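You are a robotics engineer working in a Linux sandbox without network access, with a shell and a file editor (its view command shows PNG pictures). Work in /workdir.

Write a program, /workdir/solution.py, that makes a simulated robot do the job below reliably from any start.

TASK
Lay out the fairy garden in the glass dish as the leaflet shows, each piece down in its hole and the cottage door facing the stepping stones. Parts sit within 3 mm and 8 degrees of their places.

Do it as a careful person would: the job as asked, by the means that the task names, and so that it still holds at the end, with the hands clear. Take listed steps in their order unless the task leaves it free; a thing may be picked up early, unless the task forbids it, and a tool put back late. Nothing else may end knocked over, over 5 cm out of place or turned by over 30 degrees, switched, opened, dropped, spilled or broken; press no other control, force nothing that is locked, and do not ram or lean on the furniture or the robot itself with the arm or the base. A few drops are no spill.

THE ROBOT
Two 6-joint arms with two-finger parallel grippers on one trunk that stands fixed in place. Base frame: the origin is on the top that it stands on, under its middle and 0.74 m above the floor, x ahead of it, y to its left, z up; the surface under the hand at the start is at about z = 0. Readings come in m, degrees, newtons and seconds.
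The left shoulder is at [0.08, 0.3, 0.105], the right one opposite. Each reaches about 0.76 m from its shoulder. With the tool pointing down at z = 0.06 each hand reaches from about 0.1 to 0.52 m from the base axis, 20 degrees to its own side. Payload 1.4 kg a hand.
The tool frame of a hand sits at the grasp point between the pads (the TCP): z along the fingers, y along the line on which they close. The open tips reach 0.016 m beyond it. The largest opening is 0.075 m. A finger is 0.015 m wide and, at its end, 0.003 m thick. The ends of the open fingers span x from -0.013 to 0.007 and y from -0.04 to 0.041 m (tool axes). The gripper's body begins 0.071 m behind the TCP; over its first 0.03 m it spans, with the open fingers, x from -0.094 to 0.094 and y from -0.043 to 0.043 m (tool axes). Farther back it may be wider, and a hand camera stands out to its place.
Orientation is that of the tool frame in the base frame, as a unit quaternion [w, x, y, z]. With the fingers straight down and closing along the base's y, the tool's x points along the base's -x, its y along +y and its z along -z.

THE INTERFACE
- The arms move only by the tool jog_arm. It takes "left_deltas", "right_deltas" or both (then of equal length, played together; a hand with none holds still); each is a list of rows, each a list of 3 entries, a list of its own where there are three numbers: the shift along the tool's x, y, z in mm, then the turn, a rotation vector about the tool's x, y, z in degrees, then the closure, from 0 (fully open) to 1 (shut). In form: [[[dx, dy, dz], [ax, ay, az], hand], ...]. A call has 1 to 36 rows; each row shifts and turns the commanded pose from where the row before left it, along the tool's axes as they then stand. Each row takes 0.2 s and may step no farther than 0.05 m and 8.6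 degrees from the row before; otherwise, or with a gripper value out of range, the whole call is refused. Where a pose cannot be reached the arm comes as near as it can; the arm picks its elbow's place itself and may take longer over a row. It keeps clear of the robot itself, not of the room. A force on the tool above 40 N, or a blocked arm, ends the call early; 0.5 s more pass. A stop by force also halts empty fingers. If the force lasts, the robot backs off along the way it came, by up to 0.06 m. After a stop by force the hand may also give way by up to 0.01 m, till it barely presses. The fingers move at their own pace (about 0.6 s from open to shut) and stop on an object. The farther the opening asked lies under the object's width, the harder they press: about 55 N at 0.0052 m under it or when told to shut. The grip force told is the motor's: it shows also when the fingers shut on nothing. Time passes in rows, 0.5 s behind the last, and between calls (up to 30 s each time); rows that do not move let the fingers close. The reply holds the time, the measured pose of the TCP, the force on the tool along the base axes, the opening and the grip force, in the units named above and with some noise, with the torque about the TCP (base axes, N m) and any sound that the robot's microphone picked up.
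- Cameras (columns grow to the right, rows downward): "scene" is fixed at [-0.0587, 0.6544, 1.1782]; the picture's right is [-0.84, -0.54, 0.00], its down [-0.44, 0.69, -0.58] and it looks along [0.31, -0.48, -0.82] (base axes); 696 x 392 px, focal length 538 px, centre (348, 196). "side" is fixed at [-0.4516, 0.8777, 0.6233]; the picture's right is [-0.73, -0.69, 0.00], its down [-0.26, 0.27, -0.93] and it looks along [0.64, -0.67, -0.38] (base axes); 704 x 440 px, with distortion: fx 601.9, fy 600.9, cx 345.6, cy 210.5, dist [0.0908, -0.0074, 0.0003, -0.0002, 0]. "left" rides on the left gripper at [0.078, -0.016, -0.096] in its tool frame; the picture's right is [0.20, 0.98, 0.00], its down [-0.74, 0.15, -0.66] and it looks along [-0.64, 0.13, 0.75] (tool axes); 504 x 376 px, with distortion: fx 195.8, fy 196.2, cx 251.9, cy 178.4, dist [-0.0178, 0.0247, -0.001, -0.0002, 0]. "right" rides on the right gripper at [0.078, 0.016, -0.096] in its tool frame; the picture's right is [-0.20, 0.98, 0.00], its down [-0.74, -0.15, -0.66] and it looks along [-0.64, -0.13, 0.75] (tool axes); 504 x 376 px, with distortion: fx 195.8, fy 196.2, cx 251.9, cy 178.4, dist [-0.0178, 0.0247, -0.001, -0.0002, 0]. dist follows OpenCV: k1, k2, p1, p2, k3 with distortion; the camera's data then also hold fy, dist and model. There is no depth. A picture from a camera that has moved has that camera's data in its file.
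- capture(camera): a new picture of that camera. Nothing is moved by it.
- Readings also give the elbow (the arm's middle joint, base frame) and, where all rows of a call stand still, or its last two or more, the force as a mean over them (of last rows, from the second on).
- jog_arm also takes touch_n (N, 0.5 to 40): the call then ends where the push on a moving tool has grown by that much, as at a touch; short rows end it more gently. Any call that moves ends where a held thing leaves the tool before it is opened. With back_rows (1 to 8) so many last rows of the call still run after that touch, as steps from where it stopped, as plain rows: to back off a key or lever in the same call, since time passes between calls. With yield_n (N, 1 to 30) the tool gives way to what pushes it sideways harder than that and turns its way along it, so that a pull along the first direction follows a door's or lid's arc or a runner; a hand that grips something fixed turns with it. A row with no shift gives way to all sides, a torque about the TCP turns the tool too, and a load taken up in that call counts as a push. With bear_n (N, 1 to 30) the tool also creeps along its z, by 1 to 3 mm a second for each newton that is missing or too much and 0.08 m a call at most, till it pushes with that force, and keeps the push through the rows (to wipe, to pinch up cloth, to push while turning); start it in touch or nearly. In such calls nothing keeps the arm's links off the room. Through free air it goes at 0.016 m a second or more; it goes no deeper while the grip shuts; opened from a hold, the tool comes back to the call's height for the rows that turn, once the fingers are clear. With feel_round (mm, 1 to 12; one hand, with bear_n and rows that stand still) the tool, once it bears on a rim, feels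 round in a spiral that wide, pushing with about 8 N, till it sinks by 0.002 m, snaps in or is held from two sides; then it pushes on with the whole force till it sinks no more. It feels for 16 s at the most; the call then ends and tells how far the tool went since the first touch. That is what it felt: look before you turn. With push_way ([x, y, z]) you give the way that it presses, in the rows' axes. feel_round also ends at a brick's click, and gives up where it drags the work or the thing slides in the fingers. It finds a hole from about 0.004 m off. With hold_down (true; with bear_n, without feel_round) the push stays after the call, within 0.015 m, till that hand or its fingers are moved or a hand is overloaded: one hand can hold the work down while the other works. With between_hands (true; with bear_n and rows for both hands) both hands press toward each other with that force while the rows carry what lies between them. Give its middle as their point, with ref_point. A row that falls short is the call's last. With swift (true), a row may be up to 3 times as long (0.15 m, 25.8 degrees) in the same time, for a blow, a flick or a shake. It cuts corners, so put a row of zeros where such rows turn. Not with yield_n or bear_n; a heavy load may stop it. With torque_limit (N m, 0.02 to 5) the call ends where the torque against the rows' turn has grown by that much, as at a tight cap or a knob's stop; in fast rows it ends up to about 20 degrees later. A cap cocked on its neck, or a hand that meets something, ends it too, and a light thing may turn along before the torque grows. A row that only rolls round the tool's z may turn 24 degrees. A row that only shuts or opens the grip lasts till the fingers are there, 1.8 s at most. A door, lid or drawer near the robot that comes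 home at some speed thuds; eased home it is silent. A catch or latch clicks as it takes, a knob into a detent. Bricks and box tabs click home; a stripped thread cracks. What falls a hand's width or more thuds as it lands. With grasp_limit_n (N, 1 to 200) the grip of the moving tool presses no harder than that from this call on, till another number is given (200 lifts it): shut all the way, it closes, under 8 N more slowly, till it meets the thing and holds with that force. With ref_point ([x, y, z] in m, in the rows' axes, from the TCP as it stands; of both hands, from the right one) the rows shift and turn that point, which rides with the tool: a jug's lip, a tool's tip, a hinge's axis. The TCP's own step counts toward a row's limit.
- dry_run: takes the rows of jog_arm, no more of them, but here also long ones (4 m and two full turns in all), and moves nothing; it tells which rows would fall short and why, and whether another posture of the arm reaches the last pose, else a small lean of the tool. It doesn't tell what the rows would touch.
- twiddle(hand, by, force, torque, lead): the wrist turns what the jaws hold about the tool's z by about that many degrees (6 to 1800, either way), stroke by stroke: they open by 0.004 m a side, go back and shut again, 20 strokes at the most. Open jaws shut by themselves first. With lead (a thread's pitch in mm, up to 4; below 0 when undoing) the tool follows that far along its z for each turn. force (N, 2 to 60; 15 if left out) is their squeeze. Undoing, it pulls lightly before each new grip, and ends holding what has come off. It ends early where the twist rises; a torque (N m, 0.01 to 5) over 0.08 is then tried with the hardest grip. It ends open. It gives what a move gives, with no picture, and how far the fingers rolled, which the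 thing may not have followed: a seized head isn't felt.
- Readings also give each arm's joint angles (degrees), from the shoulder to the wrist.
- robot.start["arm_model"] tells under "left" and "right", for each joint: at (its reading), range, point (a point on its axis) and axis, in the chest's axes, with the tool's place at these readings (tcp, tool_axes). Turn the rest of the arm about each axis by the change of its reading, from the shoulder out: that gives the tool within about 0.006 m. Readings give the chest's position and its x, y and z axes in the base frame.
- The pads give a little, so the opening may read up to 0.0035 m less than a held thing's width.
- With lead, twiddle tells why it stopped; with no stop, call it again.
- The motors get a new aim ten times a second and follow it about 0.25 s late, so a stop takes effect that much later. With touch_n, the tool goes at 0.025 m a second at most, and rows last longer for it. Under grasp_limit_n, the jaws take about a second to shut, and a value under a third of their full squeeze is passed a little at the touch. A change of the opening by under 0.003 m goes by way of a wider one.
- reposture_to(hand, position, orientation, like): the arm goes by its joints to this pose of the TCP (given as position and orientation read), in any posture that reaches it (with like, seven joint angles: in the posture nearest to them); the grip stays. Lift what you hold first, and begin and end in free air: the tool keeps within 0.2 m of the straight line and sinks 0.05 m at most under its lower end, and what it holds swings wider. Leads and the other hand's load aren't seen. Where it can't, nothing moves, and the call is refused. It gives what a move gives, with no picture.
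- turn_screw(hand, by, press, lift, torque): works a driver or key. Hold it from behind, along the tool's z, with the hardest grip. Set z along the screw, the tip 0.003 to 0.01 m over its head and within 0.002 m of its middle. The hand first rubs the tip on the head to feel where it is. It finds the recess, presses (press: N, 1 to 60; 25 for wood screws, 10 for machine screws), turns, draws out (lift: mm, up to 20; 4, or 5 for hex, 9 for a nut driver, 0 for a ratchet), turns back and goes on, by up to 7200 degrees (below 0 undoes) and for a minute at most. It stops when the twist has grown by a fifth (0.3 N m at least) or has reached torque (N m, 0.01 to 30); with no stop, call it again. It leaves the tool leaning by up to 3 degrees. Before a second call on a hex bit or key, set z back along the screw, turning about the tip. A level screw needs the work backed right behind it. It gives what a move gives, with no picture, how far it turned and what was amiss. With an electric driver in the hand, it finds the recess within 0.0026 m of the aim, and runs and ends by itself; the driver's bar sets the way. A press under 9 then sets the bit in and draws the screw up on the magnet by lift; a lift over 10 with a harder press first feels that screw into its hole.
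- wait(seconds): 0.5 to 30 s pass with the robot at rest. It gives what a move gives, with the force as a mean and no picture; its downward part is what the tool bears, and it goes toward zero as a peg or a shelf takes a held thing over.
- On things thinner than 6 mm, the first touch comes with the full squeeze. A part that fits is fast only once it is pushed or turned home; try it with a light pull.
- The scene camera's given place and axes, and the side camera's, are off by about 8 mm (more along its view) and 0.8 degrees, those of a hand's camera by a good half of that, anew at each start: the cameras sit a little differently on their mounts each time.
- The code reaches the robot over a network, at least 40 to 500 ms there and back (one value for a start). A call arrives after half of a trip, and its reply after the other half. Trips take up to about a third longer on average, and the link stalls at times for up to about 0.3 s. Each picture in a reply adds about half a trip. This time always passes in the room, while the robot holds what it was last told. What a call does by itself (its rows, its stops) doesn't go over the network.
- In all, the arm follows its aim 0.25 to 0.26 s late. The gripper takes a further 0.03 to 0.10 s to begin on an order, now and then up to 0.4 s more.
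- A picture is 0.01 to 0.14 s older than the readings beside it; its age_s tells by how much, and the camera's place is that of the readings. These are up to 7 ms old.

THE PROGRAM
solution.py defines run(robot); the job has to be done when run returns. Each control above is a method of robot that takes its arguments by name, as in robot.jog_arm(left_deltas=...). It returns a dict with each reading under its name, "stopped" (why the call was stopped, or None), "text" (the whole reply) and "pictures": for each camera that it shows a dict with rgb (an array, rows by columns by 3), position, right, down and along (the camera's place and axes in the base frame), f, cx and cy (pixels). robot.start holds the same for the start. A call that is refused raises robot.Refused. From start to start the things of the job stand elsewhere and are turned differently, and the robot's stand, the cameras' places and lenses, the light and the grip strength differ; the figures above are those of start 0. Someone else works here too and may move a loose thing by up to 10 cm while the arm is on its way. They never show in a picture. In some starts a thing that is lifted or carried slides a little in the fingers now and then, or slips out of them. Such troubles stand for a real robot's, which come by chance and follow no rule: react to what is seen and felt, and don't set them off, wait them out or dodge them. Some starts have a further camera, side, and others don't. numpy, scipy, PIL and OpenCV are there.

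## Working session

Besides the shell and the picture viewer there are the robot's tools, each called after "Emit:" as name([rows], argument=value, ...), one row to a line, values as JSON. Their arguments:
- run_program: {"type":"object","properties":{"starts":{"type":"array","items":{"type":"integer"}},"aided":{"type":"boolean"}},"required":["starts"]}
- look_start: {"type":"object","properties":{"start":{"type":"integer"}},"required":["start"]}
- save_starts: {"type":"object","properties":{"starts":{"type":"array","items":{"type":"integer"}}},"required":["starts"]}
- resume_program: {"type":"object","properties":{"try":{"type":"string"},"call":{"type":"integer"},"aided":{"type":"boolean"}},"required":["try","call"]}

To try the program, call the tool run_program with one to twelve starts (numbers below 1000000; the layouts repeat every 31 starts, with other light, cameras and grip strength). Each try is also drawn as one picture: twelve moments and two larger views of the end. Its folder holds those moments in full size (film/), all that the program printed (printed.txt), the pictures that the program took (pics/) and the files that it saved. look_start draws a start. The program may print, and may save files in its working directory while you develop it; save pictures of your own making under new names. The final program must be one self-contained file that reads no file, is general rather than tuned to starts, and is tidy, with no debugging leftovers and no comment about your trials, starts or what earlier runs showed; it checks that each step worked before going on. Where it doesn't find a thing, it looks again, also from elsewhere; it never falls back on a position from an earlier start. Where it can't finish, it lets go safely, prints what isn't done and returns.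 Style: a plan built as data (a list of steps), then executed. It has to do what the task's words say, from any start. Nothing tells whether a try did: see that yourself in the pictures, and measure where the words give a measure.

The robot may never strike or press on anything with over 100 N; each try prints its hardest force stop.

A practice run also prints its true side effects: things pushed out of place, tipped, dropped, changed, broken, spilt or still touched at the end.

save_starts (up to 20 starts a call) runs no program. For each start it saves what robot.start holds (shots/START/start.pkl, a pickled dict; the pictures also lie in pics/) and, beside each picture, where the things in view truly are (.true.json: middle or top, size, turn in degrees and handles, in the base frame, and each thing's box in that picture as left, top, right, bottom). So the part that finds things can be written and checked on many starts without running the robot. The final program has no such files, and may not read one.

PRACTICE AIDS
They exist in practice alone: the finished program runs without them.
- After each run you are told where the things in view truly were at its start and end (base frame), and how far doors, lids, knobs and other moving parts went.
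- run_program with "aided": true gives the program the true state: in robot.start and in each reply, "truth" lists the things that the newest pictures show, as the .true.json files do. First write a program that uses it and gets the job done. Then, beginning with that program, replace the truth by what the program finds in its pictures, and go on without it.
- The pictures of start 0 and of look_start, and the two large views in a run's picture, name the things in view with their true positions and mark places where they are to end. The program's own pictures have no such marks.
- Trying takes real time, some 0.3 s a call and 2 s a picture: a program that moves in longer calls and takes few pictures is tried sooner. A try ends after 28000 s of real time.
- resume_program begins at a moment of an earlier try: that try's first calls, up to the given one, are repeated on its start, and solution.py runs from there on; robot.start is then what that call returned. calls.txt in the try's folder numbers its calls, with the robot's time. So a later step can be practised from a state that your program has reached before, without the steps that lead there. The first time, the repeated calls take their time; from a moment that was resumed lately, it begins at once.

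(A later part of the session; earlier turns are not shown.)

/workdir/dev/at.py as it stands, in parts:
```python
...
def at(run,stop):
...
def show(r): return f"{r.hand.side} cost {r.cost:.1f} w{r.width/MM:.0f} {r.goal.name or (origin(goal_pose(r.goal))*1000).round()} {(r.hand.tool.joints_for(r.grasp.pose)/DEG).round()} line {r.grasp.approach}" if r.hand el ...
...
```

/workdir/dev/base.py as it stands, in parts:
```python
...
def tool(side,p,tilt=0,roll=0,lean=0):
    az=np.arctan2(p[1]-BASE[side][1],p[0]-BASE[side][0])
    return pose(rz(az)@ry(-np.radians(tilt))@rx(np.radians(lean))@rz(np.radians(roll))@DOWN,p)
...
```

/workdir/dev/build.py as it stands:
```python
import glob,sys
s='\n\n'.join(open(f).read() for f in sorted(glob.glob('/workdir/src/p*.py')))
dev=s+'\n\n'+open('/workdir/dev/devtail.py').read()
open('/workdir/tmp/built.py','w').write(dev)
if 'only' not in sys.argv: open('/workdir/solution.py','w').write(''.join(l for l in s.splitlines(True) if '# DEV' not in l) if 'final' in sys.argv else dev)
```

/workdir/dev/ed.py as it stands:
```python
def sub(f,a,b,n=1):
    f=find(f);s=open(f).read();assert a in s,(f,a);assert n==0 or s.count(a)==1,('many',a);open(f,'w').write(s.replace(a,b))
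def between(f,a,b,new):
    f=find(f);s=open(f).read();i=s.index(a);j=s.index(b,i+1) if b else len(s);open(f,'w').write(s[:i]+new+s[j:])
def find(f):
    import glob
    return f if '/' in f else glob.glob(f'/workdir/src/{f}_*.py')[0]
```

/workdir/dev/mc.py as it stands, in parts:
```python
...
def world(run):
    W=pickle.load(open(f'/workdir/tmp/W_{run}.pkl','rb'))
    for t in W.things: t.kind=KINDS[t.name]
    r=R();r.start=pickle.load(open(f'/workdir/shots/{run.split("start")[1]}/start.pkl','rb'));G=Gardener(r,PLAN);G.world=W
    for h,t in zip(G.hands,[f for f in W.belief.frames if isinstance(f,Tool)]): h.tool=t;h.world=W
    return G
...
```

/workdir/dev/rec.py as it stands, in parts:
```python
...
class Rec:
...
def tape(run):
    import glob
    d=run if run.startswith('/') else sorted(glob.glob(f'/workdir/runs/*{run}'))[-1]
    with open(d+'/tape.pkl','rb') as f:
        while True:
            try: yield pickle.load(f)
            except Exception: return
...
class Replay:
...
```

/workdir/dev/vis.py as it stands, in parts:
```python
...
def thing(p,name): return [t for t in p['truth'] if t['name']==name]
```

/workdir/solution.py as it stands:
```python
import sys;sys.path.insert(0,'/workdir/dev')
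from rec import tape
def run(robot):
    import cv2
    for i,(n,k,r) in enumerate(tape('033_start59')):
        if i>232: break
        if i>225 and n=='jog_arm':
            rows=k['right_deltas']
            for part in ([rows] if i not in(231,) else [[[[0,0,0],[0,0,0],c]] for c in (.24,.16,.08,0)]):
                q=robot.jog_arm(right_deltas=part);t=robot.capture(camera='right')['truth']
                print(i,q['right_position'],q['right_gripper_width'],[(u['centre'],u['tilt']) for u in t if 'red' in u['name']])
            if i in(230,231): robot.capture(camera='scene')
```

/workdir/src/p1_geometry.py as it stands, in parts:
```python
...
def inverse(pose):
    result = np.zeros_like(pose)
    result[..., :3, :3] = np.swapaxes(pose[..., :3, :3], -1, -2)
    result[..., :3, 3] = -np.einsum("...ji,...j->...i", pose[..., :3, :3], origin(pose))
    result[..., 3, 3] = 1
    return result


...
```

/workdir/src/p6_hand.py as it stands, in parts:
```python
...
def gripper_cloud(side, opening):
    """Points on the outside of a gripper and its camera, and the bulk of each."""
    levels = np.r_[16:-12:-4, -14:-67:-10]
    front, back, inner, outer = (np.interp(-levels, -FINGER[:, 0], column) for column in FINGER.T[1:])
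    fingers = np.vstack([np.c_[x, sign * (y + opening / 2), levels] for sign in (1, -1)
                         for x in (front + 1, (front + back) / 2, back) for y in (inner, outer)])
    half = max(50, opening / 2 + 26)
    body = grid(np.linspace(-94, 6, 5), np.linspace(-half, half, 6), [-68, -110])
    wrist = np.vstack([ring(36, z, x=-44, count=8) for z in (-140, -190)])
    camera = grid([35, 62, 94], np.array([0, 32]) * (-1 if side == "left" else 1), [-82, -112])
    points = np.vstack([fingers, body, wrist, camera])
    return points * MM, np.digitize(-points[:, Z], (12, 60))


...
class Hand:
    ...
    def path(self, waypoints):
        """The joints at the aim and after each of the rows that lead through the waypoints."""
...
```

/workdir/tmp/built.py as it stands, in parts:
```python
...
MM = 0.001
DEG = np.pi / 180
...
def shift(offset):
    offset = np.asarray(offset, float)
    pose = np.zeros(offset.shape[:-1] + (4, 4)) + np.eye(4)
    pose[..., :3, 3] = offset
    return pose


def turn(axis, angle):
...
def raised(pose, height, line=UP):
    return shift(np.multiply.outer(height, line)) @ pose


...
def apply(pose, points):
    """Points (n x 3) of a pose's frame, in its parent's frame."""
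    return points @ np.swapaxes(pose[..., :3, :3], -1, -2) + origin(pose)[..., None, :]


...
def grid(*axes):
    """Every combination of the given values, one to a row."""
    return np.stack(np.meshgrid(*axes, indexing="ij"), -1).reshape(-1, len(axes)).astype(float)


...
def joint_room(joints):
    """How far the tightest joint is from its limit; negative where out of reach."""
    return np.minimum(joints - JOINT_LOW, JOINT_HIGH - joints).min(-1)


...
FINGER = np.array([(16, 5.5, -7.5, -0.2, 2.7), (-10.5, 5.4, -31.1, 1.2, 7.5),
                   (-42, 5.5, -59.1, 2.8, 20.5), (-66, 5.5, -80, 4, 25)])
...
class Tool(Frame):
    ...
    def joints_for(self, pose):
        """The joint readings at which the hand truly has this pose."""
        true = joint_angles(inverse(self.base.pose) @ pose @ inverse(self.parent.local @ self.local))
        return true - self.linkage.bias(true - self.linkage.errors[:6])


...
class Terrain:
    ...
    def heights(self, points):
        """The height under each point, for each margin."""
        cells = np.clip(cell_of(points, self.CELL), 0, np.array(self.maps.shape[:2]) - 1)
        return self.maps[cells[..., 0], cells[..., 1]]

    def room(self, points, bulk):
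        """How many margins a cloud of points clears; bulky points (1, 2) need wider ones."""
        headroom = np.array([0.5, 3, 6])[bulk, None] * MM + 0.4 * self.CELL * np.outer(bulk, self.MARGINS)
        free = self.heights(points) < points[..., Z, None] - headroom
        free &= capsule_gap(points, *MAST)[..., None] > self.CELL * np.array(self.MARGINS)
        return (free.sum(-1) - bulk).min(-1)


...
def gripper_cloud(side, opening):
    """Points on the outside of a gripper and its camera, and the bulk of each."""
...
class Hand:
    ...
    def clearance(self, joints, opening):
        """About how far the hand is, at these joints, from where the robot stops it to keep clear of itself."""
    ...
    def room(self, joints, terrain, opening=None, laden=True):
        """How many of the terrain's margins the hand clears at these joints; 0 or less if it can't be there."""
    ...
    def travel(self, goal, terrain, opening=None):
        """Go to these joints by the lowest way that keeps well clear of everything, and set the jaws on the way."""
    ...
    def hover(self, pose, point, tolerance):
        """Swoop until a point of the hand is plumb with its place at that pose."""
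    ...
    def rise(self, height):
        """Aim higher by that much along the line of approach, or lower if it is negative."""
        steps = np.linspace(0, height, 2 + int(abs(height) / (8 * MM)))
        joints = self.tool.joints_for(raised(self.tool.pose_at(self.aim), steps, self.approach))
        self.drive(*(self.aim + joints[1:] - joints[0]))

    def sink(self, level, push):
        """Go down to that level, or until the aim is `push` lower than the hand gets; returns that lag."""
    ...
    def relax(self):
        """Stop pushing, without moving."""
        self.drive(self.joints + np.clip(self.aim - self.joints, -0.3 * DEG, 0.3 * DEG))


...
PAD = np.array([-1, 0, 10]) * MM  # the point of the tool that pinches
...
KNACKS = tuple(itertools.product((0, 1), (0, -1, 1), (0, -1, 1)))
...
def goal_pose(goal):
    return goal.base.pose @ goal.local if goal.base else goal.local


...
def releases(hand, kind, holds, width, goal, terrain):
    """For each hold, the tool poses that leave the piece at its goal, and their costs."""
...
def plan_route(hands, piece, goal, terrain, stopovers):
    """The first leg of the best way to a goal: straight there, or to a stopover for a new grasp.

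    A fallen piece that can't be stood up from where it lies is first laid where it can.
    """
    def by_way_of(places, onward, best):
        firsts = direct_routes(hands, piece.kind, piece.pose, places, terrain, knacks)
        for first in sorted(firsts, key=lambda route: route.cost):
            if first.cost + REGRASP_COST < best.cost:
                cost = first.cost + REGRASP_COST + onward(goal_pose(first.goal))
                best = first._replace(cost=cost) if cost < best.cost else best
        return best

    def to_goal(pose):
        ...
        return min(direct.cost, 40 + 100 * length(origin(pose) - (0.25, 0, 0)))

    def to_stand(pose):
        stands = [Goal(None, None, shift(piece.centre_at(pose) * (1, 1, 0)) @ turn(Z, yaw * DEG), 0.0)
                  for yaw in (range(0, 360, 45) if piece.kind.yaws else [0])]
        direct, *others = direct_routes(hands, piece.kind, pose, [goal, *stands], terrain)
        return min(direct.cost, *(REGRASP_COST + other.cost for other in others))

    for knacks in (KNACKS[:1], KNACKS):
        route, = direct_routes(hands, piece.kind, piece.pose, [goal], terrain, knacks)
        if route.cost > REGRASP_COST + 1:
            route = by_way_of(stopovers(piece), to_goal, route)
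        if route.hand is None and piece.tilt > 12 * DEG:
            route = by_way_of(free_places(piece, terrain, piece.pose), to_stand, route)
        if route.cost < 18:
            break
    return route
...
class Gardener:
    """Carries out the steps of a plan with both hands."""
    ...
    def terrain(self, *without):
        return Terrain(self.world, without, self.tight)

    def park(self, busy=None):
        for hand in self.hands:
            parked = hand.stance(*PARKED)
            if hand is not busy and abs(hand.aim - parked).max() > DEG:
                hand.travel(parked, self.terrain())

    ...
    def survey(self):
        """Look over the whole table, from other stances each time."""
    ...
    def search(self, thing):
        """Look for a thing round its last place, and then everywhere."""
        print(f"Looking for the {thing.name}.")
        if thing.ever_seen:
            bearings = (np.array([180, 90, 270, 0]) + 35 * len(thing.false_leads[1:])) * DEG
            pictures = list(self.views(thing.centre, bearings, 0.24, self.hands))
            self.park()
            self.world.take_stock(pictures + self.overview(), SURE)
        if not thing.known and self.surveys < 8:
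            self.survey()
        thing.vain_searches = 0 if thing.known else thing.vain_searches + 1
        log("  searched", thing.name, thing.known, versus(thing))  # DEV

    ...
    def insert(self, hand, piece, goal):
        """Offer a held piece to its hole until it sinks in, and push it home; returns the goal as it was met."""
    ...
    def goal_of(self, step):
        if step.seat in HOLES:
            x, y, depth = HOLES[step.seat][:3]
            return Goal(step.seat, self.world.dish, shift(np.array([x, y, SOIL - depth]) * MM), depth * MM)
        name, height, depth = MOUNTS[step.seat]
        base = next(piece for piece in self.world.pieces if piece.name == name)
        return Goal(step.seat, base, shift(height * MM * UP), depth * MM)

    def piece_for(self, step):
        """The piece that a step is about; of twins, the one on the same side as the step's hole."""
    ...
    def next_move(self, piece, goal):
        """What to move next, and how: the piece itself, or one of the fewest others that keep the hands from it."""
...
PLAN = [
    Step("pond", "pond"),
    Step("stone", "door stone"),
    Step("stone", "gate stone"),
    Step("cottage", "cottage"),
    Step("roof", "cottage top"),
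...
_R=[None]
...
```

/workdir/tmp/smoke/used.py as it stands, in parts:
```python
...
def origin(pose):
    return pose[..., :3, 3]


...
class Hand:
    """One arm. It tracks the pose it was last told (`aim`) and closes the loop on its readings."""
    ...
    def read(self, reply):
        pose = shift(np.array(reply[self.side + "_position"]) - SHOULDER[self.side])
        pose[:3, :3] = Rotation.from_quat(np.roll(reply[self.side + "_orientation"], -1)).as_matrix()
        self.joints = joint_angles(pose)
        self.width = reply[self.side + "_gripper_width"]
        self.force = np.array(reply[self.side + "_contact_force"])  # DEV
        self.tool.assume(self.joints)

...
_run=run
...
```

Emit:
resume_program(try="033_start59", call=225, aided=true)

```text
start 59: the program ran to its end; ended at 336 s after 22 calls; force stops 0; side effects: none; picture: runs/034_start59/film.png
truly, at the start (base frame, m): planting dish middle [0.291, 0.084, 0.028], turned -89.0 degrees; stepping stone middle [0.338, 0.332, 0.008], turned 171.0 degrees; stepping stone middle [0.406, 0.282, 0.008], turned 50.0 degrees; toy pond middle [0.476, 0.501, 0.008], turned 71.0 degrees; moss plug middle [0.14, 0.15, 0.018], turned -73.0 degrees; toy cottage middle [0.447, 0.078, 0.021], turned 70.0 degrees; button fern middle [0.338, 0.274, 0.041], turned -75.0 degrees; button fern middle [0.445, 0.384, 0.041], turned 128.0 degrees; red toadstool middle [0.282, -0.358, 0.023], turned -159.0 degrees; red toadstool middle [0.291, -0.231, 0.023], turned -94.0 degrees; yellow toadstool middle [0.479, -0.221, 0.023], turned -66.0 degrees; picket fence middle [0.392, -0.224, 0.03], turned 3.0 degrees; picket fence middle [0.394, -0.258, 0.03], turned 3.0 degrees; cottage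 roof middle [0.173, -0.238, 0.021], turned 102.0 degrees; chimney pot middle [0.054, -0.094, 0.01], turned 0.0 degrees; glass tube middle [0.395, -0.397, 0.066], turned -90.0 degrees
truly, at the end (base frame, m): planting dish middle [0.291, 0.084, 0.028], turned -89.0 degrees; stepping stone middle [0.25, 0.086, 0.052], turned 51.0 degrees; stepping stone middle [0.291, 0.079, 0.052], turned 9.0 degrees; toy pond middle [0.267, 0.005, 0.052], turned -105.0 degrees; moss plug middle [0.14, 0.15, 0.018], turned -73.0 degrees; toy cottage middle [0.341, 0.084, 0.063], turned -89.0 degrees; button fern middle [0.338, 0.274, 0.041], turned -75.0 degrees; button fern middle [0.445, 0.384, 0.041], turned 128.0 degrees; red toadstool middle [0.282, -0.358, 0.023], turned -159.0 degrees; red toadstool middle [0.283, -0.238, 0.01], turned -62.0 degrees; yellow toadstool middle [0.479, -0.221, 0.023], turned -66.0 degrees; picket fence middle [0.392, -0.224, 0.03], turned 3.0 degrees; picket fence middle [0.394, -0.258, 0.03], turned 3.0 degrees; cottage roof middle [0.263, -0.11, 0.021], turned 45.0 degrees; chimney pot middle [0.054, -0.094, 0.01], turned 0.0 degrees; ornament holder middle [0.389, -0.174, 0.01], turned -87.0 degrees
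226 [0.268, -0.1135, 0.0205] 0.051 [([0.282, -0.358, 0.023], 0), ([0.291, -0.231, 0.023], 0)]
227 [0.2681, -0.1145, 0.0198] 0.051 [([0.282, -0.358, 0.023], 0), ([0.291, -0.231, 0.023], 0)]
228 [0.2676, -0.1138, 0.0159] 0.051 [([0.282, -0.358, 0.023], 0), ([0.291, -0.231, 0.023], 0)]
229 [0.2675, -0.1137, 0.0156] 0.051 [([0.282, -0.358, 0.023], 0), ([0.291, -0.231, 0.023], 0)]
230 [0.2661, -0.1133, 0.0166] 0.051 [([0.282, -0.358, 0.023], 0), ([0.291, -0.231, 0.023], 0)]
231 [0.2673, -0.1137, 0.0159] 0.057 [([0.282, -0.358, 0.023], 0), ([0.283, -0.238, 0.01], 77)]
231 [0.2668, -0.1136, 0.0156] 0.0629 [([0.282, -0.358, 0.023], 0), ([0.283, -0.238, 0.01], 77)]
231 [0.2665, -0.1136, 0.0156] 0.0691 [([0.282, -0.358, 0.023], 0), ([0.283, -0.238, 0.01], 77)]
231 [0.2669, -0.1137, 0.0151] 0.075 [([0.282, -0.358, 0.023], 0), ([0.283, -0.238, 0.01], 77)]
232 [0.2663, -0.1146, 0.0517] 0.075 [([0.282, -0.358, 0.023], 0), ([0.283, -0.238, 0.01], 77)]
```

```bash
cd /workdir && cat > dev/prb.py <<'E'
def run(robot):
    from rec import Rec
    import shutil
    so=sys.stdout;sys.stdout=open('out.txt','w',buffering=1);_R[0]=Rec(robot);shutil.copy('/workdir/tmp/built.py','used.py')
    G=Gardener(_R[0],PLAN);G.survey();T=G.terrain()
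    for h in G.hands[::-1]:
      G.park(h)
      pts,bulk=gripper_cloud(h.side,50)
      for pitch,lean in [(0,0),(30,0),(36,0),(42,0),(48,0),(55,0),(62,0),(36,15),(36,-15),(48,15),(48,-15),(25,30),(25,-30),(0,50),(0,-50)][:15 if h.side=='right' else 11]:
        x,y,yaw=grid(np.arange(.1,.5,.02),np.arange(-.45,.6,.02),np.arange(0,360,15)).T
        R=turn(Y,np.pi)@turn(Y,pitch*DEG)@turn(X,lean*DEG)
        low=apply(R,pts)[:,Z].min()
        P=shift(np.c_[x,y,0*x-low])@turn(Z,yaw*DEG)@R
        J=h.tool.joints_for(P);room=np.minimum(joint_room(J),joint_room(h.tool.joints_for(raised(P,.06))))
        ok=np.flatnonzero(room>6*DEG)
        C=apply(P[ok],pts);ok=ok[((T.heights(C)[...,-1]==0)|(T.heights(C)[...,-1]<C[...,Z]-.03)).all(1)&(C[...,Y].max(1)<T.table_end)&(C[...,X].min(1)>0)]
        ok=ok[h.clearance(J[ok],.05)>.02] if len(ok) else ok
        if not len(ok): print('none',pitch,lean,file=so);continue
        k=ok[room[ok].argmax()]
        try:
            h.travel(h.tool.joints_for(raised(P[k],.06)),T,.05);h.hover(raised(P[k],.03),PAD,.003)
            lag=h.sink(P[k][Z,3]-.02,.006);h.relax();Q=h.pose
            print(h.side,pitch,lean,'down in tool',(-Q[Z,:3]).round(3).tolist(),'support %.1f model %.1f lag %.1f'%(Q[Z,3]/MM,(Q[Z,3]-apply(Q,pts)[:,Z].min())/MM,lag/MM),file=so)
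            h.rise(.05)
        except Setback as e: print(e,file=so)
    sys.stdout=so
E
python dev/build.py only; cat tmp/built.py dev/prb.py > solution.py; cat dev/smoke.py; timeout 500 python dev/smoke.py 033_start29 2>&1 | tail -5
```

```text
# smoke.py RUN : run solution.py on a tape's survey, up to the first move after it
import runpy,sys,os
from rec import *
class F(Replay):
    def __getattr__(s,name):
        if s.n<66: return Replay.__getattr__(s,name)
        def call(**k):
            if name=='dry_run': assert 0<len([*k.values()][0])<=36;return {'text':''}
            raise End(name)
        return call
os.makedirs('/workdir/tmp/smoke',exist_ok=True);os.chdir('/workdir/tmp/smoke')
try: runpy.run_path('/workdir/solution.py')['run'](F(sys.argv[1]))
except End as e: print('end',e,file=sys.stderr)
end jog_arm
```

Emit:
run_program(starts=[29,54], aided=true)

```text
start 29: the program ran to its end; ended at 493 s after 315 calls; force stops 0; side effects: none; picture: runs/035_start29/film.png
truly, at the start (base frame, m): planting dish middle [0.287, 0.109, 0.028], turned -91.0 degrees; stepping stone middle [0.369, 0.494, 0.008], turned -177.0 degrees; stepping stone middle [0.152, 0.397, 0.008], turned -3.0 degrees; toy pond middle [0.134, 0.459, 0.008], turned -20.0 degrees; moss plug middle [0.403, 0.316, 0.018], turned -1.0 degrees; toy cottage middle [0.355, -0.073, 0.021], turned -105.0 degrees; button fern middle [0.3, 0.374, 0.041], turned 164.0 degrees; button fern middle [0.406, 0.415, 0.041], turned -131.0 degrees; red toadstool middle [0.416, 0.096, 0.023], turned -96.0 degrees; red toadstool middle [0.225, -0.345, 0.023], turned -45.0 degrees; yellow toadstool middle [0.11, -0.005, 0.023], turned -130.0 degrees; picket fence middle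 [0.387, -0.28, 0.03], turned 8.0 degrees; picket fence middle [0.392, -0.315, 0.03], turned 8.0 degrees; cottage roof middle [0.283, -0.163, 0.021], turned 22.0 degrees; chimney pot middle [0.146, 0.119, 0.01], turned 142.0 degrees; glass tube middle [0.395, -0.397, 0.066], turned -90.0 degrees
truly, at the end (base frame, m): planting dish middle [0.287, 0.109, 0.028], turned -91.0 degrees; stepping stone middle [0.369, 0.494, 0.008], turned -177.0 degrees; stepping stone middle [0.152, 0.397, 0.008], turned -3.0 degrees; toy pond middle [0.134, 0.459, 0.008], turned -20.0 degrees; moss plug middle [0.403, 0.316, 0.018], turned -1.0 degrees; toy cottage middle [0.355, -0.073, 0.021], turned -105.0 degrees; button fern middle [0.3, 0.374, 0.041], turned 164.0 degrees; button fern middle [0.406, 0.415, 0.041], turned -131.0 degrees; red toadstool middle [0.416, 0.096, 0.023], turned -96.0 degrees; red toadstool middle [0.225, -0.345, 0.023], turned -45.0 degrees; yellow toadstool middle [0.11, -0.005, 0.023], turned -130.0 degrees; picket fence middle [0.387, -0.28, 0.03], turned 8.0 degrees; picket fence middle [0.392, -0.315, 0.03], turned 8.0 degrees; cottage roof middle [0.283, -0.163, 0.021], turned 22.0 degrees; chimney pot middle [0.146, 0.119, 0.01], turned 142.0 degrees; oak upright middle [0.265, -0.485, 0.064], turned -90.0 degrees
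right 0 0 down in tool [0.001, -0.007, 1.0] support 20.7 model 16.2 lag 7.7
right 30 0 down in tool [-0.506, -0.004, 0.863] support 22.3 model 17.7 lag 7.8
right 36 0 down in tool [-0.593, -0.002, 0.805] support 22.0 model 17.4 lag 5.9
right 42 0 down in tool [-0.672, 0.002, 0.74] support 29.5 model 16.9 lag 6.2
right 48 0 down in tool [-0.744, 0.003, 0.668] support 39.3 model 24.6 lag 7.6
right 55 0 down in tool [-0.83, 0.005, 0.558] support 52.6 model 40.3 lag 6.5
right 62 0 down in tool [-0.89, 0.009, 0.456] support 63.5 model 53.1 lag 8.1
the right hand stopped short (out of reach)
right 36 -15 down in tool [-0.585, -0.215, 0.782] support 28.5 model 22.9 lag 6.3
the right hand stopped short (out of reach)
right 48 -15 down in tool [-0.756, -0.156, 0.636] support 49.1 model 35.8 lag 6.9
right 25 30 down in tool [-0.437, 0.45, 0.779] support 32.0 model 28.2 lag 7.7
right 25 -30 down in tool [-0.438, -0.452, 0.777] support 32.7 model 28.2 lag 7.8
right 0 50 down in tool [-0.02, 0.772, 0.635] support 35.5 model 31.7 lag 7.6
right 0 -50 down in tool [-0.006, -0.774, 0.633] support 35.2 model 31.6 lag 7.8
left 0 0 down in tool [0.002, -0.009, 1.0] support 20.0 model 16.2 lag 6.8
left 30 0 down in tool [-0.519, -0.003, 0.855] support 21.0 model 17.7 lag 8.0
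left 36 0 down in tool [-0.599, -0.004, 0.801] support 20.8 model 17.4 lag 6.9
left 42 0 down in tool [-0.676, 0.002, 0.737] support 29.2 model 16.9 lag 8.2
the left hand stopped short (out of reach)
none 55 0
none 62 0
left 36 15 down in tool [-0.589, 0.209, 0.78] support 28.7 model 22.7 lag 7.0
left 36 -15 down in tool [-0.589, -0.207, 0.781] support 28.0 model 22.6 lag 6.3
none 48 15
left 48 -15 down in tool [-0.741, -0.174, 0.648] support 47.6 model 34.4 lag 8.0

start 54: the program ran to its end; ended at 329 s after 212 calls; force stops 0; side effects: none; picture: runs/035_start54/film.png
truly, at the start (base frame, m): planting dish middle [0.289, 0.431, 0.028], turned 10.0 degrees; stepping stone middle [0.358, 0.626, 0.008], turned 85.0 degrees; stepping stone middle [0.173, 0.701, 0.008], turned -51.0 degrees; toy pond middle [0.302, 0.723, 0.008], turned 128.0 degrees; moss plug middle [0.058, 0.617, 0.018], turned -32.0 degrees; toy cottage middle [0.198, -0.024, 0.021], turned 42.0 degrees; button fern middle [0.26, 0.614, 0.041], turned -110.0 degrees; button fern middle [0.55, 0.672, 0.041], turned -58.0 degrees; red toadstool middle [0.395, 0.269, 0.023], turned 60.0 degrees; red toadstool middle [0.148, 0.225, 0.023], turned 113.0 degrees; yellow toadstool middle [0.412, 0.068, 0.023], turned -139.0 degrees; picket fence middle [0.324, 0.075, 0.03], turned 4.0 degrees; picket fence middle [0.327, 0.04, 0.03], turned 4.0 degrees; cottage roof middle [0.187, 0.08, 0.021], turned -166.0 degrees; chimney pot middle [0.4, -0.006, 0.01], turned -173.0 degrees; oak upright middle [0.265, -0.255, 0.064], turned -90.0 degrees
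truly, at the end (base frame, m): planting dish middle [0.289, 0.431, 0.028], turned 10.0 degrees; stepping stone middle [0.358, 0.626, 0.008], turned 85.0 degrees; stepping stone middle [0.173, 0.701, 0.008], turned -51.0 degrees; toy pond middle [0.302, 0.723, 0.008], turned 128.0 degrees; moss plug middle [0.058, 0.617, 0.018], turned -32.0 degrees; toy cottage middle [0.198, -0.024, 0.021], turned 42.0 degrees; button fern middle [0.26, 0.614, 0.041], turned -110.0 degrees; button fern middle [0.55, 0.672, 0.041], turned -58.0 degrees; red toadstool middle [0.395, 0.269, 0.023], turned 60.0 degrees; red toadstool middle [0.148, 0.225, 0.023], turned 113.0 degrees; yellow toadstool middle [0.412, 0.068, 0.023], turned -139.0 degrees; picket fence middle [0.324, 0.075, 0.03], turned 4.0 degrees; picket fence middle [0.327, 0.04, 0.03], turned 4.0 degrees; cottage roof middle [0.187, 0.08, 0.021], turned -166.0 degrees; chimney pot middle [0.4, -0.006, 0.01], turned -173.0 degrees; glass tube middle [0.395, -0.097, 0.066], turned -90.0 degrees
right 0 0 down in tool [-0.011, 0.003, 1.0] support 47.5 model 16.2 lag 7.4
right 30 0 down in tool [-0.518, 0.003, 0.855] support 48.1 model 17.6 lag 7.5
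right 36 0 down in tool [-0.607, 0.002, 0.795] support 47.2 model 17.3 lag 7.1
right 42 0 down in tool [-0.695, 0.009, 0.719] support 46.8 model 17.0 lag 7.2
right 48 0 down in tool [-0.758, 0.01, 0.652] support 68.2 model 27.5 lag 8.4
right 55 0 down in tool [-0.845, -0.035, 0.533] support 73.7 model 45.0 lag 8.1
right 62 0 down in tool [-0.895, 0.008, 0.445] support 67.5 model 54.2 lag 9.6
right 36 15 down in tool [-0.618, 0.206, 0.758] support 52.9 model 22.5 lag 7.3
right 36 -15 down in tool [-0.586, -0.213, 0.782] support 53.1 model 22.8 lag 7.5
right 48 15 down in tool [-0.753, 0.172, 0.635] support 61.5 model 36.4 lag 8.4
right 48 -15 down in tool [-0.754, -0.169, 0.635] support 74.4 model 36.3 lag 9.1
right 25 30 down in tool [-0.414, 0.487, 0.769] support 59.5 model 28.9 lag 6.2
right 25 -30 down in tool [-0.425, -0.47, 0.774] support 39.8 model 28.6 lag 5.7
right 0 50 down in tool [-0.001, 0.776, 0.631] support 44.7 model 31.6 lag 6.2
right 0 -50 down in tool [0.002, -0.774, 0.633] support 38.8 model 31.6 lag 5.5
left 0 0 down in tool [0.0, 0.002, 1.0] support 18.9 model 16.1 lag 7.8
none 30 0
none 36 0
none 42 0
none 48 0
none 55 0
none 62 0
none 36 15
none 36 -15
left 48 15 down in tool [-0.746, 0.179, 0.642] support 46.1 model 35.6 lag 7.6
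none 48 -15
```

```bash
cd /workdir && cat > tmp/e.py <<'E'
import sys;sys.path.insert(0,'dev')
from ed import *
sub('p6',"""    levels = np.r_[16:-12:-4, -14:-67:-10]
    front, back, inner, outer = (np.interp(-levels, -FINGER[:, 0], column) for column in FINGER.T[1:])
""","""    levels = np.r_[16:-12:-4, -13:-68:-9]
    front, _, inner, outer = (np.interp(-levels, -FINGER[:, 0], column) for column in FINGER.T[1:])
    back = np.interp(levels, (-49, 16), (-93, -7.5))
""")
sub('p6',"np.array([0, 32]) * (-1","np.array([-6, 16, 39]) * (-1")
sub('p7',"    for knacks in (KNACKS[:1], KNACKS):","    for knacks in (KNACKS[:1], KNACKS[:9] if piece.parent else KNACKS):")
sub('p7',"""    A fallen piece that can't be stood up from where it lies is first laid where it can.
""","""    A fallen piece that can't be stood up from where it lies is first laid where it can.
    One that sits in a hole or slot is only ever lifted straight up.
""")
sub('p8',"""        if thing.ever_seen:
            bearings""","""        if thing.parent is self.world.holder:
            thing.parent.known = False
        if thing.ever_seen:
            bearings""")
E
python tmp/e.py; python dev/build.py; dev/lg 033_start57 505 680 'regained|DRY|verify|sight' 150 | head -80
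```

```text
508 hover 0 [-0.2 -0.4 -3.5] [-0.2 0.5 0.4]
510 hover 0 [-0.6 -0.7 -0.4] [0.1 -0.2 -0.0]
512 down 0 [0 -0.1 -0.3 -0.6 0.4 0.5] | err [4.2 2.8 -0.4] tilt 0/0 foot 011
514 held 3.20 [0 -0.1 0 0.1 0 -0.7] | err [4.2 2.4 -0.4] tilt 0/0 foot 011
518 watch [42.5 81.6] [-0.6 -3.8 -0.3 2.4 1.4 1.6] | err [-1.7 -1.0 -2.0] tilt 4/1 foot 068
526 hover 6 [7.7 10.9 6.4] [0.3 -0.2 -0.1]
Setback: the right hand does not get to its place.
Setback: the fence can't be set down the way it is held.
530 watch [40.6 83.5] [-0.4 0.5 -0.4 0.7 -0.1 0.2] | err [-2.8 0.6 -2.4] tilt 0/3 foot 057
531 hover 0 [-0.1 1.4 -1.3] [0 -0.4 0]
532 watch [42.8 80.6] [-0.2 0.3 0 0.4 0 0.1] | err [-3.0 0.6 -3.2] tilt 1/3 foot 029
533 hover 0 [-0.3 0.4 -0.2] [0 -0.2 0.3]
535 landed 0 3.4 of 9.0 [-0.4 1.2 0.3 -6.5 -1.0 -5.6] [-0.4 -0.2 6.6] | err [-4.4 0.2 -3.8] tilt 1/1 foot 02
536 landed 0 4.3 of 9.0 [-0.6 2.2 0.3 -9.4 -1.8 -4.8] [-0.7 0.4 13.2] | err [-4.8 0.9 -3.6] tilt 2/1 foot 02
538 hover 0 [-0.5 0.3 1.0] [0.3 -0.2 -0.1]
539 watch [37.8 81.4] [-0.1 0.6 0 0.4 0 0.1] | err [-4.0 0.7 -2.9] tilt 1/3 foot 026
540 hover 0 [0.1 -0.3 -1.0] [0 0 0.1]
542 landed 1 3.2 of 9.0 [-0.2 1.4 0.2 -3.8 -0.6 -5.8] [1.1 1.0 6.5] | err [-5.2 0.8 -3.6] tilt 1/1 foot 02
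543 landed 1 4.1 of 9.0 [-0.5 2.2 0.1 -7.5 -1.6 -5.0] [-1.4 0.3 12.3] | err [-3.7 0.7 -3.5] tilt 2/1 foot 02
545 hover 0 [0.4 -0.5 2.0] [-0.3 -0.3 -0.0]
546 watch [42.8 79.0] [-0.1 0.3 0.2 0.3 0 0.1] | err [-4.2 0.5 -1.9] tilt 1/3 foot 025
547 hover 0 [-0.4 -0.5 -1.0] [0.2 0 -0.2]
549 landed 2 2.3 of 9.0 [0.1 0.4 0 0.8 1.0 -6.7] [1.5 0.8 5.0] | err [-4.4 0.3 -2.8] tilt 0/2 foot 02
551 hover 0 [-0.8 0.5 -1.5] [-0.2 0.3 0.1]
552 watch [43.0 83.1] [0 0.1 0 0 0 -0.0] | err [-4.7 0.8 -2.0] tilt 0/2 foot 029
553 hover 0 [-0.6 -0.6 -1.6] [0.1 0.3 -0.1]
555 landed 3 2.1 of 9.0 [-0.2 1.5 -0.1 -6.3 -1.1 -6.8] [-0.5 0.6 8.2] | err [-5.8 0.3 -2.6] tilt 2/1 foot 02
560 hover 3 [-0.1 -0.7 -0.1] [0.1 0 0.3]
562 landed 4 1.5 of 9.0 [-0.2 1.4 0.2 -1.6 -2.3 -7.5] [-0.4 0.5 6.6] | err [-6.4 0.6 -2.0] tilt 1/1 foot 02
564 hover 0 [0.5 0.2 -1.0] [-0.1 0.2 0]
565 watch [38.6 77.6] [0.1 0.1 0.1 0.3 0 0.1] | err [-5.3 0.9 -1.9] tilt 0/2 foot 027
567 hover 1 [0.1 0.7 1.3] [0.1 -0.1 -0.1]
569 landed 5 1.5 of 9.0 [-0.3 1.1 0 -0.9 2.7 -7.4] [-0.3 0.1 4.8] | err [-7.1 0.5 -2.0] tilt 1/1 foot 02
571 hover 0 [-0.8 -0.1 -1.6] [0.2 0.2 -0.1]
573 landed 6 1.1 of 9.0 [0 0.5 -0.2 4.2 0.2 -7.8] [-0.5 1.0 9.8] | err [-7.0 1.1 -1.6] tilt 1/2 foot 02
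575 hover 0 [0 0.3 -0.4] [-0.2 -0.2 -0.1]
576 watch [42.1 80.7] [0 0.4 0 0.2 0 0.1] | err [-6.4 0.4 -1.5] tilt 1/3 foot 026
577 hover 0 [-0.2 -0.5 -1.1] [0.1 0.1 0.3]
579 landed 7 1.6 of 9.0 [-0.3 1.6 0.2 -4.1 1.3 -7.4] [1.5 1.2 5.7] | err [-7.0 0.9 -2.1] tilt 2/1 foot 02
582 hover 1 [0.4 0.5 -0.9] [0.1 -0.1 -0.1]
584 landed 8 1.2 of 9.0 [-0.1 1.2 -0.1 -1.5 -1.5 -7.8] [-0.4 0.8 7.0] | err [-7.4 0.7 -1.7] tilt 1/1 foot 02
586 hover 0 [-0.1 -0.5 -0.4] [-0.3 0.2 0.2]
587 watch [40.9 81.8] [0 0.2 0.1 0.2 0 0.2] | err [-6.8 0.8 -0.8] tilt 0/2 foot 026
588 hover 0 [0.6 0.1 1.3] [0.2 0.1 0.1]
590 landed 9 1.1 of 9.0 [0 1.2 0.1 -3.8 0.1 -7.8] [-0.4 0.9 5.2] | err [-8.1 0.2 -1.6] tilt 1/1 foot 02
592 hover 0 [-0.6 0 -0.5] [-0.2 0 -0.1]
594 landed 10 1.2 of 9.0 [-0.3 1.3 0 -4.3 -2.3 -7.8] [0 -0.1 6.2] | err [-8.6 0.5 -1.7] tilt 1/1 foot 02
596 hover 0 [-0.9 -0.2 -0.7] [0.2 0.3 -0.1]
597 watch [43.7 80.1] [0 0.2 0 -0.1 0 -0.1] | err [-6.8 0.5 -0.1] tilt 0/2 foot 026
599 hover 1 [0.6 -0.6 -0.5] [-0.2 -0.3 0]
601 landed 11 1.2 of 9.0 [-0.1 -0.2 -0.1 6.0 -2.7 -7.8] [-1.3 0.1 10.2] | err [-8.5 1.0 -0.6] tilt 0/2 foot 019
604 hover 1 [0.9 0.3 1.9] [0 -0.5 -0.0]
607 landed 12 9.0 of 9.0 [0 0.1 -0.1 6.6 -2.8 0] [-0.6 -0.3 8.8] | err [-8.2 2.1 -0.5] tilt 0/2 foot 011
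611 ROUTE fence right cost 49.8 tilt 35 width 4 right fence [12.7 8.5 118.4 21.0 3.9 4.6]
615 hover 0 [1.3 -0.4 -0.7] [-0.1 0.1 -0.2]
617 hover 0 [-0.2 -1.0 0.4] [0.2 0 0.2]
619 down 0 [0.1 0.1 0.1 -0.4 -0.4 -0.1] | err [3.7 2.8 -0.3] tilt 0/0 foot 011
621 held 3.40 [0 0.2 0 -1.0 0 -0.6] | err [3.6 3.8 -0.3] tilt 0/0 foot 011
Setback: the fence can't be set down the way it is held.
625 watch [44.8 80.4] [0 -0.2 0 -0.1 -0.4 -0.1] | err [0.9 0.1 0.7] tilt 1/1 foot 044
626 hover 0 [-0.1 0.7 0.2] [0 0.3 0.2]
627 watch [51.4 73.7] [0 0.2 0.1 0.1 0 0.1] | err [0.9 0.3 -0.6] tilt 0/0 foot 026
629 hover 1 [-0.2 -0.3 0.1] [-0.1 -0.1 -0.0]
632 landed 0 9.4 of 9.0 [-0.2 0.3 0.1 -0.8 -0.6 0.3] [-1.1 0.9 10.9] | err [0.1 -0.2 0.2] tilt 0/0 foot 011
636 ROUTE fence right cost 49.8 tilt 35 width 4 right fence [12.7 8.4 118.6 21.0 3.9 4.5]
640 hover 0 [-0.6 0.7 1.0] [-0.1 0 -0.3]
642 hover 0 [0.4 0.2 -1.3] [-0.2 0.3 -0.3]
643 down 0 [-0.1 -0.1 -0.2 1.6 0 0.9] | err [3.8 2.4 -0.4] tilt 0/0 foot 011
645 held 3.20 [0 -0.1 0 -1.8 0 0.6] | err [3.7 4.1 -0.4] tilt 0/1 foot 011
649 watch [46.0 74.1] [-0.4 0.5 0 0.1 0 0.1] | err [0 1.7 -0.3] tilt 1/0 foot 083
650 hover 0 [0.9 -1.6 6.2] [0.3 -0.1 0]
651 watch [47.8 35.8] [-0.1 0.4 0 0 0 0.2] | err [0.2 0.6 -0.7] tilt 1/0 foot 05
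652 hover 0 [-0.2 -0.1 5.6] [0.2 -0.4 -0.1]
654 landed 0 10.5 of 10.0 [-0.4 0 0 -0.1 -0.3 0.4] [2.7 3.6 7.3] | err [-0.9 1.2 -0.9] tilt 0/1 foot 04
678 inspect pond True 3 [0.2 -0.1 1.3 -0.4 0.5 -0.6] | err [-0.5 -0.4 -0.6] tilt 0/0 foot 044
678 inspect roof True 5 [-0.5 0.1 0 -0.5 -0.6 1.1] | err [0.1 0.4 -0.3] tilt 1/0 foot 076
678 inspect fern True 1 [-0.2 -0.5 0.1 0 -0.3 -0.1] | err [-0.9 -0.4 -1.0] tilt 0/0 foot 034
678 inspect fern True 1 [-1.6 -1.9 0 0.5 -0.1 -0.3] | err [0.1 -0.9 -1.2] tilt 2/0 foot 034
678 inspect moss True 2 [0.2 -0.3 -0.1 0 0.2 -0.4] | err [1.0 -0.1 -0.3] tilt 0/0 foot 04
678 inspect red toadstool True 3 [-0.2 -0.1 0.1 0 0.4 0.3] | err [-0.4 0 0] tilt 0/0 foot 036
```

```bash
cd /workdir && grep "ROUTE fence" runs/033_start57/out.txt; cat > tmp/e.py <<'E'
import sys;sys.path.insert(0,'dev')
from at import *
G=at('033_start57',503);h=G.hands[1]
for t in G.world.things: print(t.name,t.known,t.home,(t.centre*1000).round(),round(t.tilt/DEG),end='; ')
st=PLAN[-1];p,goal=G.piece_for(st),G.goal_of(st);T=G.terrain(p)
im=(np.clip(T.maps[...,0]/.15,0,1)*255).astype(np.uint8)[::-1,::-1];cv2.imwrite('tmp/v.png',im)
print(show(G.next_move(p,goal)[1]))
E
python tmp/e.py
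```

```text
473 ROUTE fence right cost 3.6 tilt 15 width 52 left fence [ 7.1 28.5 86.2 67.8 15.9 89.5]
504 ROUTE fence right cost 22.6 tilt 30 width 4 right fence [ 12.7  12.0 112.2  28.9   4.2   4.8]
611 ROUTE fence right cost 49.8 tilt 35 width 4 right fence [ 12.7   8.5 118.4  21.0   3.9   4.6]
636 ROUTE fence right cost 49.8 tilt 35 width 4 right fence [ 12.7   8.4 118.6  21.0   3.9   4.5]
dish True False [290.0  93.0  25.0] 0; holder True False [ 433.0 -169.0   10.0] 0; leaflet True False [601.0 112.0 132.0] 0; leaflet True False [ 607.0 -770.0  132.0] 0; pond True True [314.0 171.0  51.0] 0; roof True True [240.0  92.0  97.0] 1; fern True True [238.0 188.0  74.0] 0; fern True True [237.0  -3.0  74.0] 3; moss True True [316.0  -3.0  58.0] 1; red toadstool True True [325.0  47.0  59.0] 0; red toadstool True True [276.0  45.0  59.0] 0; yellow toadstool True True [272.0 141.0  59.0] 0; cottage True True [240.0  93.0  63.0] 1; chimney True True [241.0  92.0 116.0] 1; stone True True [329.0  90.0  51.0] 0; stone True True [289.0  97.0  51.0] 0; fence True False [ 439.0 -219.0   30.0] 0; fence True True [365.0  31.0  59.0] 1; right cost 22.5 w4 right fence [ 13.0  12.0 112.0  29.0   4.0   5.0] line [0.0 0.0 1.0]
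```

View /workdir/tmp/v.png

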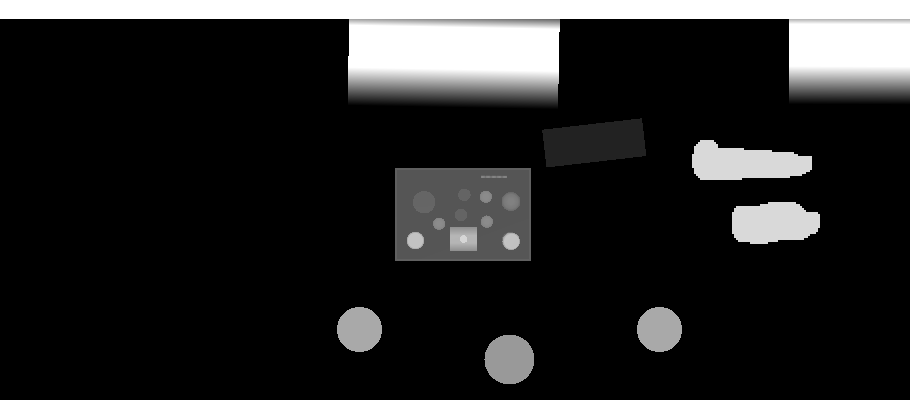

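```bash
cd /workdir && cat > dev/jj.py <<'E'
# jj.py RUN from to : aim and joints after each drive
import sys,types,io,contextlib;sys.path.insert(0,'/workdir/dev')
from rec import *
import numpy as np
run,a,b=sys.argv[1],int(sys.argv[2]),int(sys.argv[3])
m=sys.modules['used']=types.ModuleType('used');exec(compile(open(f'/workdir/runs/{run}/used.py').read(),'used','exec'),m.__dict__)
R=Replay(run,b);m._R[0]=R;dr=m.Hand.drive;so=sys.stdout
def f(s,*w):
    dr(s,*w)
    if R.n>=a: print(R.n,s.side[0],sys._getframe(1).f_code.co_name,'aim',s.aim/m.DEG,'lag',(s.aim-s.joints)/m.DEG,m.origin(s.pose)*1000,s.force,file=so)
m.Hand.drive=f
try:
    with contextlib.redirect_stdout(io.StringIO()): m._run(R)
except End as e: pass
E
(python dev/jj.py 033_start57 516 526 > tmp/f0.txt & python dev/jj.py 033_start53 470 490 > tmp/f1.txt; wait); cat tmp/f[01].txt | sed -E 's/ +/ /g'; dev/lg 033_start53 460 505 'regained' 170
```

```text
517 r travel aim [ 51.8 56.4 28.1 73.1 -17.8 -34.8] lag [-0.1 0.1 1.4 -0.5 -0.5 -0.6] [365.1 147.0 105.2] [3.5 4.3 3.2]
519 r swoop aim [ 52.6 59.4 24.6 76.6 -15.5 -34.8] lag [-0.4 0.9 -0.7 0.0 -0.7 -0.3] [360.0 140.4 87.7] [1.0 2.1 0.4]
520 r swoop aim [ 52.6 59.6 24.3 76.9 -15.5 -34.7] lag [-0.3 0.3 0.5 -0.3 -0.6 -0.5] [360.3 141.5 87.4] [-0.3 -0.4 -0.5]
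521 r swoop aim [ 52.6 59.4 24.3 76.9 -15.5 -34.7] lag [-0.3 0.3 0.3 -0.3 -0.7 -0.6] [360.0 140.7 87.6] [-4.6 -5.8 -2.0]
522 r swoop aim [ 52.6 59.3 24.4 76.9 -15.5 -34.8] lag [-0.4 0.1 0.6 -0.2 -0.6 -0.6] [359.2 142.4 88.6] [-0.5 0.1 -0.1]
523 r swoop aim [ 52.6 59.2 24.5 77.0 -15.5 -34.9] lag [-0.4 0.1 0.4 -0.1 -0.4 -0.5] [359.4 142.1 87.7] [-1.9 -1.3 -0.7]
524 r swoop aim [ 52.6 59.1 24.5 77.1 -15.3 -34.8] lag [-0.4 1.2 -1.9 1.0 -0.5 -0.5] [358.8 140.4 87.5] [-4.6 -4.4 -1.7]
526 r swoop aim [ 52.6 59.6 24.3 77.4 -15.3 -34.8] lag [-0.4 1.7 -2.1 1.0 -0.5 -0.4] [358.4 139.1 87.9] [-0.1 0.5 1.9]
470 l travel aim [ -8.2 -36.4 133.7 51.2 -1.0 1.6] lag [-0.0 -0.2 0.4 -0.7 -0.5 -0.4] [252.7 274.2 115.3] [ 0.3 -1.7 1.1]
479 l travel aim [ -8.3 -37.1 134.3 50.8 -1.3 1.5] lag [-0.2 -0.3 0.5 -0.4 -0.5 -0.4] [253.7 274.7 115.5] [ 1.9 -1.0 2.2]
488 l travel aim [-58.8 52.7 38.4 57.7 16.6 30.5] lag [-0.2 0.9 -0.3 -0.3 0.1 0.3] [ 333.0 -185.3 90.6] [ 1.3 -0.3 0.7]
490 l swoop aim [-58.9 49.3 51.3 47.1 16.8 30.1] lag [-0.2 0.0 -0.5 -0.1 -1.0 -0.3] [ 328.9 -186.0 54.3] [ 1.3 -2.8 2.0]
460 sight fence 0.51 [-0.1 0 0 0 0.1 0.1] | err [-1.8 -2.0 -0.3] tilt 1/0 foot 011
462 hover 1 [-0.6 1.0 -3.9] [0.4 0 0.1]
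463 down 0 [-0.4 -0.4 0.1 0.6 -1.3 5.6] | err [-1.8 -2.0 -0.3] tilt 1/0 foot 011
464 hover 0 [0.6 -0.7 1.1] [0 -0.3 -0.1]
465 down 1 [-0.2 -0.3 -0.1 0.8 -0.6 -0.2] | err [-1.8 -2.0 -0.3] tilt 1/0 foot 011
467 held 50.90 [0 -0.2 0 0.1 0 0.3] | err [-2.9 -2.0 -0.3] tilt 1/0 foot 011
471 watch [46.0 82.1] [0.1 0.6 0 -0.2 0.1 -0.3] | err [1.0 0.5 0.7] tilt 1/1 foot 081
473 DRY 5 left hand would fall short: row 4, 5 (row 4: the arm would meet the robot's body; short by 005 m and 1.0 degrees; no clear posture reaches the last pose from 
474 DRY 5 left hand would fall short: row 4, 5 (row 4: the arm would meet the robot's body; short by 005 m and 1.0 degrees; no clear posture reaches the last pose from 
475 DRY 5 left hand would fall short: row 4, 5 (row 4: the arm would meet the robot's body; short by 006 m and 1.0 degrees; no clear posture reaches the last pose from 
476 DRY 5 left hand would fall short: row 5 (row 5: the arm would meet the robot's body; short by 007 m and 1.0 degrees; no clear posture reaches the last pose from her
477 DRY 5 left hand would fall short: row 5 (row 5: the arm would meet the robot's body; short by 004 m and 0 degrees; no clear posture reaches the last pose from her
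Setback: the left hand would come too near the robot.
480 watch [46.7 78.8] [0.1 1.0 0.1 0.1 0 -0.2] | err [0.5 0.9 -0.1] tilt 1/0 foot 081
482 DRY 5 left hand would fall short: row 3, 4, 5 (row 3: the arm would meet the robot's body; short by 006 m and 1.0 degrees; no clear posture reaches the last pose fr
483 DRY 5 left hand would fall short: row 4, 5 (row 4: the arm would meet the robot's body; short by 006 m and 1.0 degrees; no clear posture reaches the last pose from 
484 DRY 5 left hand would fall short: row 4, 5 (row 4: the arm would meet the robot's body; short by 006 m and 1.0 degrees; no clear posture reaches the last pose from 
485 DRY 5 left hand would fall short: row 3, 4, 5 (row 3: the arm would meet the robot's body; short by 006 m and 1.0 degrees; no clear posture reaches the last pose fr
486 DRY 5 left hand would fall short: row 4, 5 (row 4: the arm would meet the robot's body; short by 006 m and 1.0 degrees; no clear posture reaches the last pose from 
Setback: the left hand would come too near the robot.
489 watch [37.8 86.1] [-0.2 1.3 0 0.1 0 -0.2] | err [0.6 -0.7 0.7] tilt 1/1 foot 056
491 hover 1 [-0.3 -0.1 -2.2] [0 0.3 0.1]
492 watch [39.8 58.0] [-0.2 0.3 -0.1 0.1 0 -0.1] | err [0.5 -1.0 0.6] tilt 1/2 foot 027
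498 hover 5 [-0.5 0.4 -1.9] [0.3 0.3 0.1]
501 landed 0 8.7 of 9.0 [0.4 0.1 0.1 -0.5 1.4 -0.4] [1.7 -2.4 6.3] | err [-0.1 -1.2 -0.0] tilt 0/3 foot 011
505 verify 0.46 False | err [-0.6 0.8 -0.3] tilt 0/0 foot 011
505 ROUTE fence left cost 22.5 tilt 35 width 4 left fence [-75.3 60.0 42.9 64.8 -32.1 110.7]
```

```bash
cd /workdir && grep "ROUTE fence" runs/033_start53/out.txt; cat > tmp/e.py <<'E'
import sys;sys.path.insert(0,'dev')
from at import *
G=at('033_start53',472);h=G.hands[0];p=h.load;goal=G.route.goal;T=G.terrain()
P,c=releases(h,p.kind,inverse(p.local)[None],h.width,goal,T);print(c)
J=h.tool.joints_for(raised(P[c.argmin(),0],np.array([40,34,28,22,16,10,0])*MM))+h.LEAD;print(h.clearance(J,h.width)*1000)
print([(j['range']) for j in next(tape('033_start53'))[2]['arm_model']['left']['joints']])
G=at('033_start53',453);p,goal=G.piece_for(PLAN[-2]),G.goal_of(PLAN[-2]);print(show(G.next_move(p,goal)[1]),p.centre*1000,origin(goal_pose(goal))*1000)
E
python tmp/e.py;  dev/lg 033_start53 505 540 'regained' 170
```

```text
455 ROUTE fence left cost 21.1 tilt 30 width 52 left fence [-59.1  53.6  45.3  51.3  16.2  30.8]
505 ROUTE fence left cost 22.5 tilt 35 width 4 left fence [-75.3  60.0  42.9  64.8 -32.1 110.7]
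542 ROUTE fence right cost 3.8 tilt 20 width 52 right fence [ 32.6  17.6 109.3  63.0  17.1 -55.1]
[[ inf]
 [18.2]]
[16.5 14.1 11.5  7.5  3.8  0.6 -3.5]
505 verify 0.46 False | err [-0.6 0.8 -0.3] tilt 0/0 foot 011
505 ROUTE fence left cost 22.5 tilt 35 width 4 left fence [-75.3 60.0 42.9 64.8 -32.1 110.7]
508 sight fence 0.56 [0.3 0 -0.1 -0.1 0.1 0] | err [-3.1 -0.8 -0.3] tilt 0/0 foot 011
509 hover 0 [-0.9 0.7 -4.1] [0.9 0 -0.2]
510 sight fence 0.55 [0.2 0 0 0 0 0] | err [-2.8 -0.9 -0.3] tilt 0/0 foot 011
511 hover 0 [0.7 0.5 -6.0] [0.6 -0.1 -0.1]
514 down 0 [0.3 -0.2 0.1 0.9 -0.1 1.7] | err [-2.6 -0.8 -0.3] tilt 0/0 foot 011
515 hover 0 [0.6 -0.6 4.6] [-0.1 0 0.1]
518 down 1 [-0.3 -0.1 0.1 1.2 -1.7 2.3] | err [-2.6 -0.8 -0.3] tilt 0/0 foot 011
520 hover 0 [0.5 1.0 -0.8] [-0.3 0.2 0.4]
522 down 2 [-0.6 -0.1 0.2 0.5 -0.2 1.2] | err [-2.6 -0.8 -0.3] tilt 0/0 foot 011
524 held 3.40 [0 0 0 1.1 0 -0.8] | err [-2.6 -1.6 -0.3] tilt 1/1 foot 011
529 watch [57.3 75.3] [0.2 0.7 0.1 0.4 -0.1 0.2] | err [-0.9 0.2 2.1] tilt 2/1 foot 078
530 hover 0 [0 1.6 -0.5] [0.2 -0.5 -0.3]
531 watch [58.5 74.4] [0 0.2 0 0.1 0 -0.0] | err [-0.3 0.5 1.0] tilt 1/1 foot 055
532 hover 0 [0.5 -0.6 -0.1] [0.3 -0.1 -0.1]
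535 landed 0 9.7 of 10.0 [0.8 -0.1 -0.2 -0.2 1.1 -0.3] [-0.2 2.6 9.6] | err [-0.4 0.2 1.0] tilt 1/0 foot 04
539 shifted fence 4.84 1.00 [0.4 4.2 0.1 -2.7 0 0.8]
539 verify 0.65 True [-4.6 0.1 0.1 0.2 -2.6 1.9] | err [-1.7 0.8 1.5] tilt 5/0 foot 04Traceback (most recent call last):
  File "/workdir/tmp/e.py", line 6, in <module>
    print([(j['range']) for j in next(tape('033_start53'))[2]['arm_model']['left']['joints']])
                                 ~~~~~~~~~~~~~~~~~~~~~~~~~~~~~~~~~~~~~~~~~~~~~~~~~^^^^^^^^^^
KeyError: 'joints'
```

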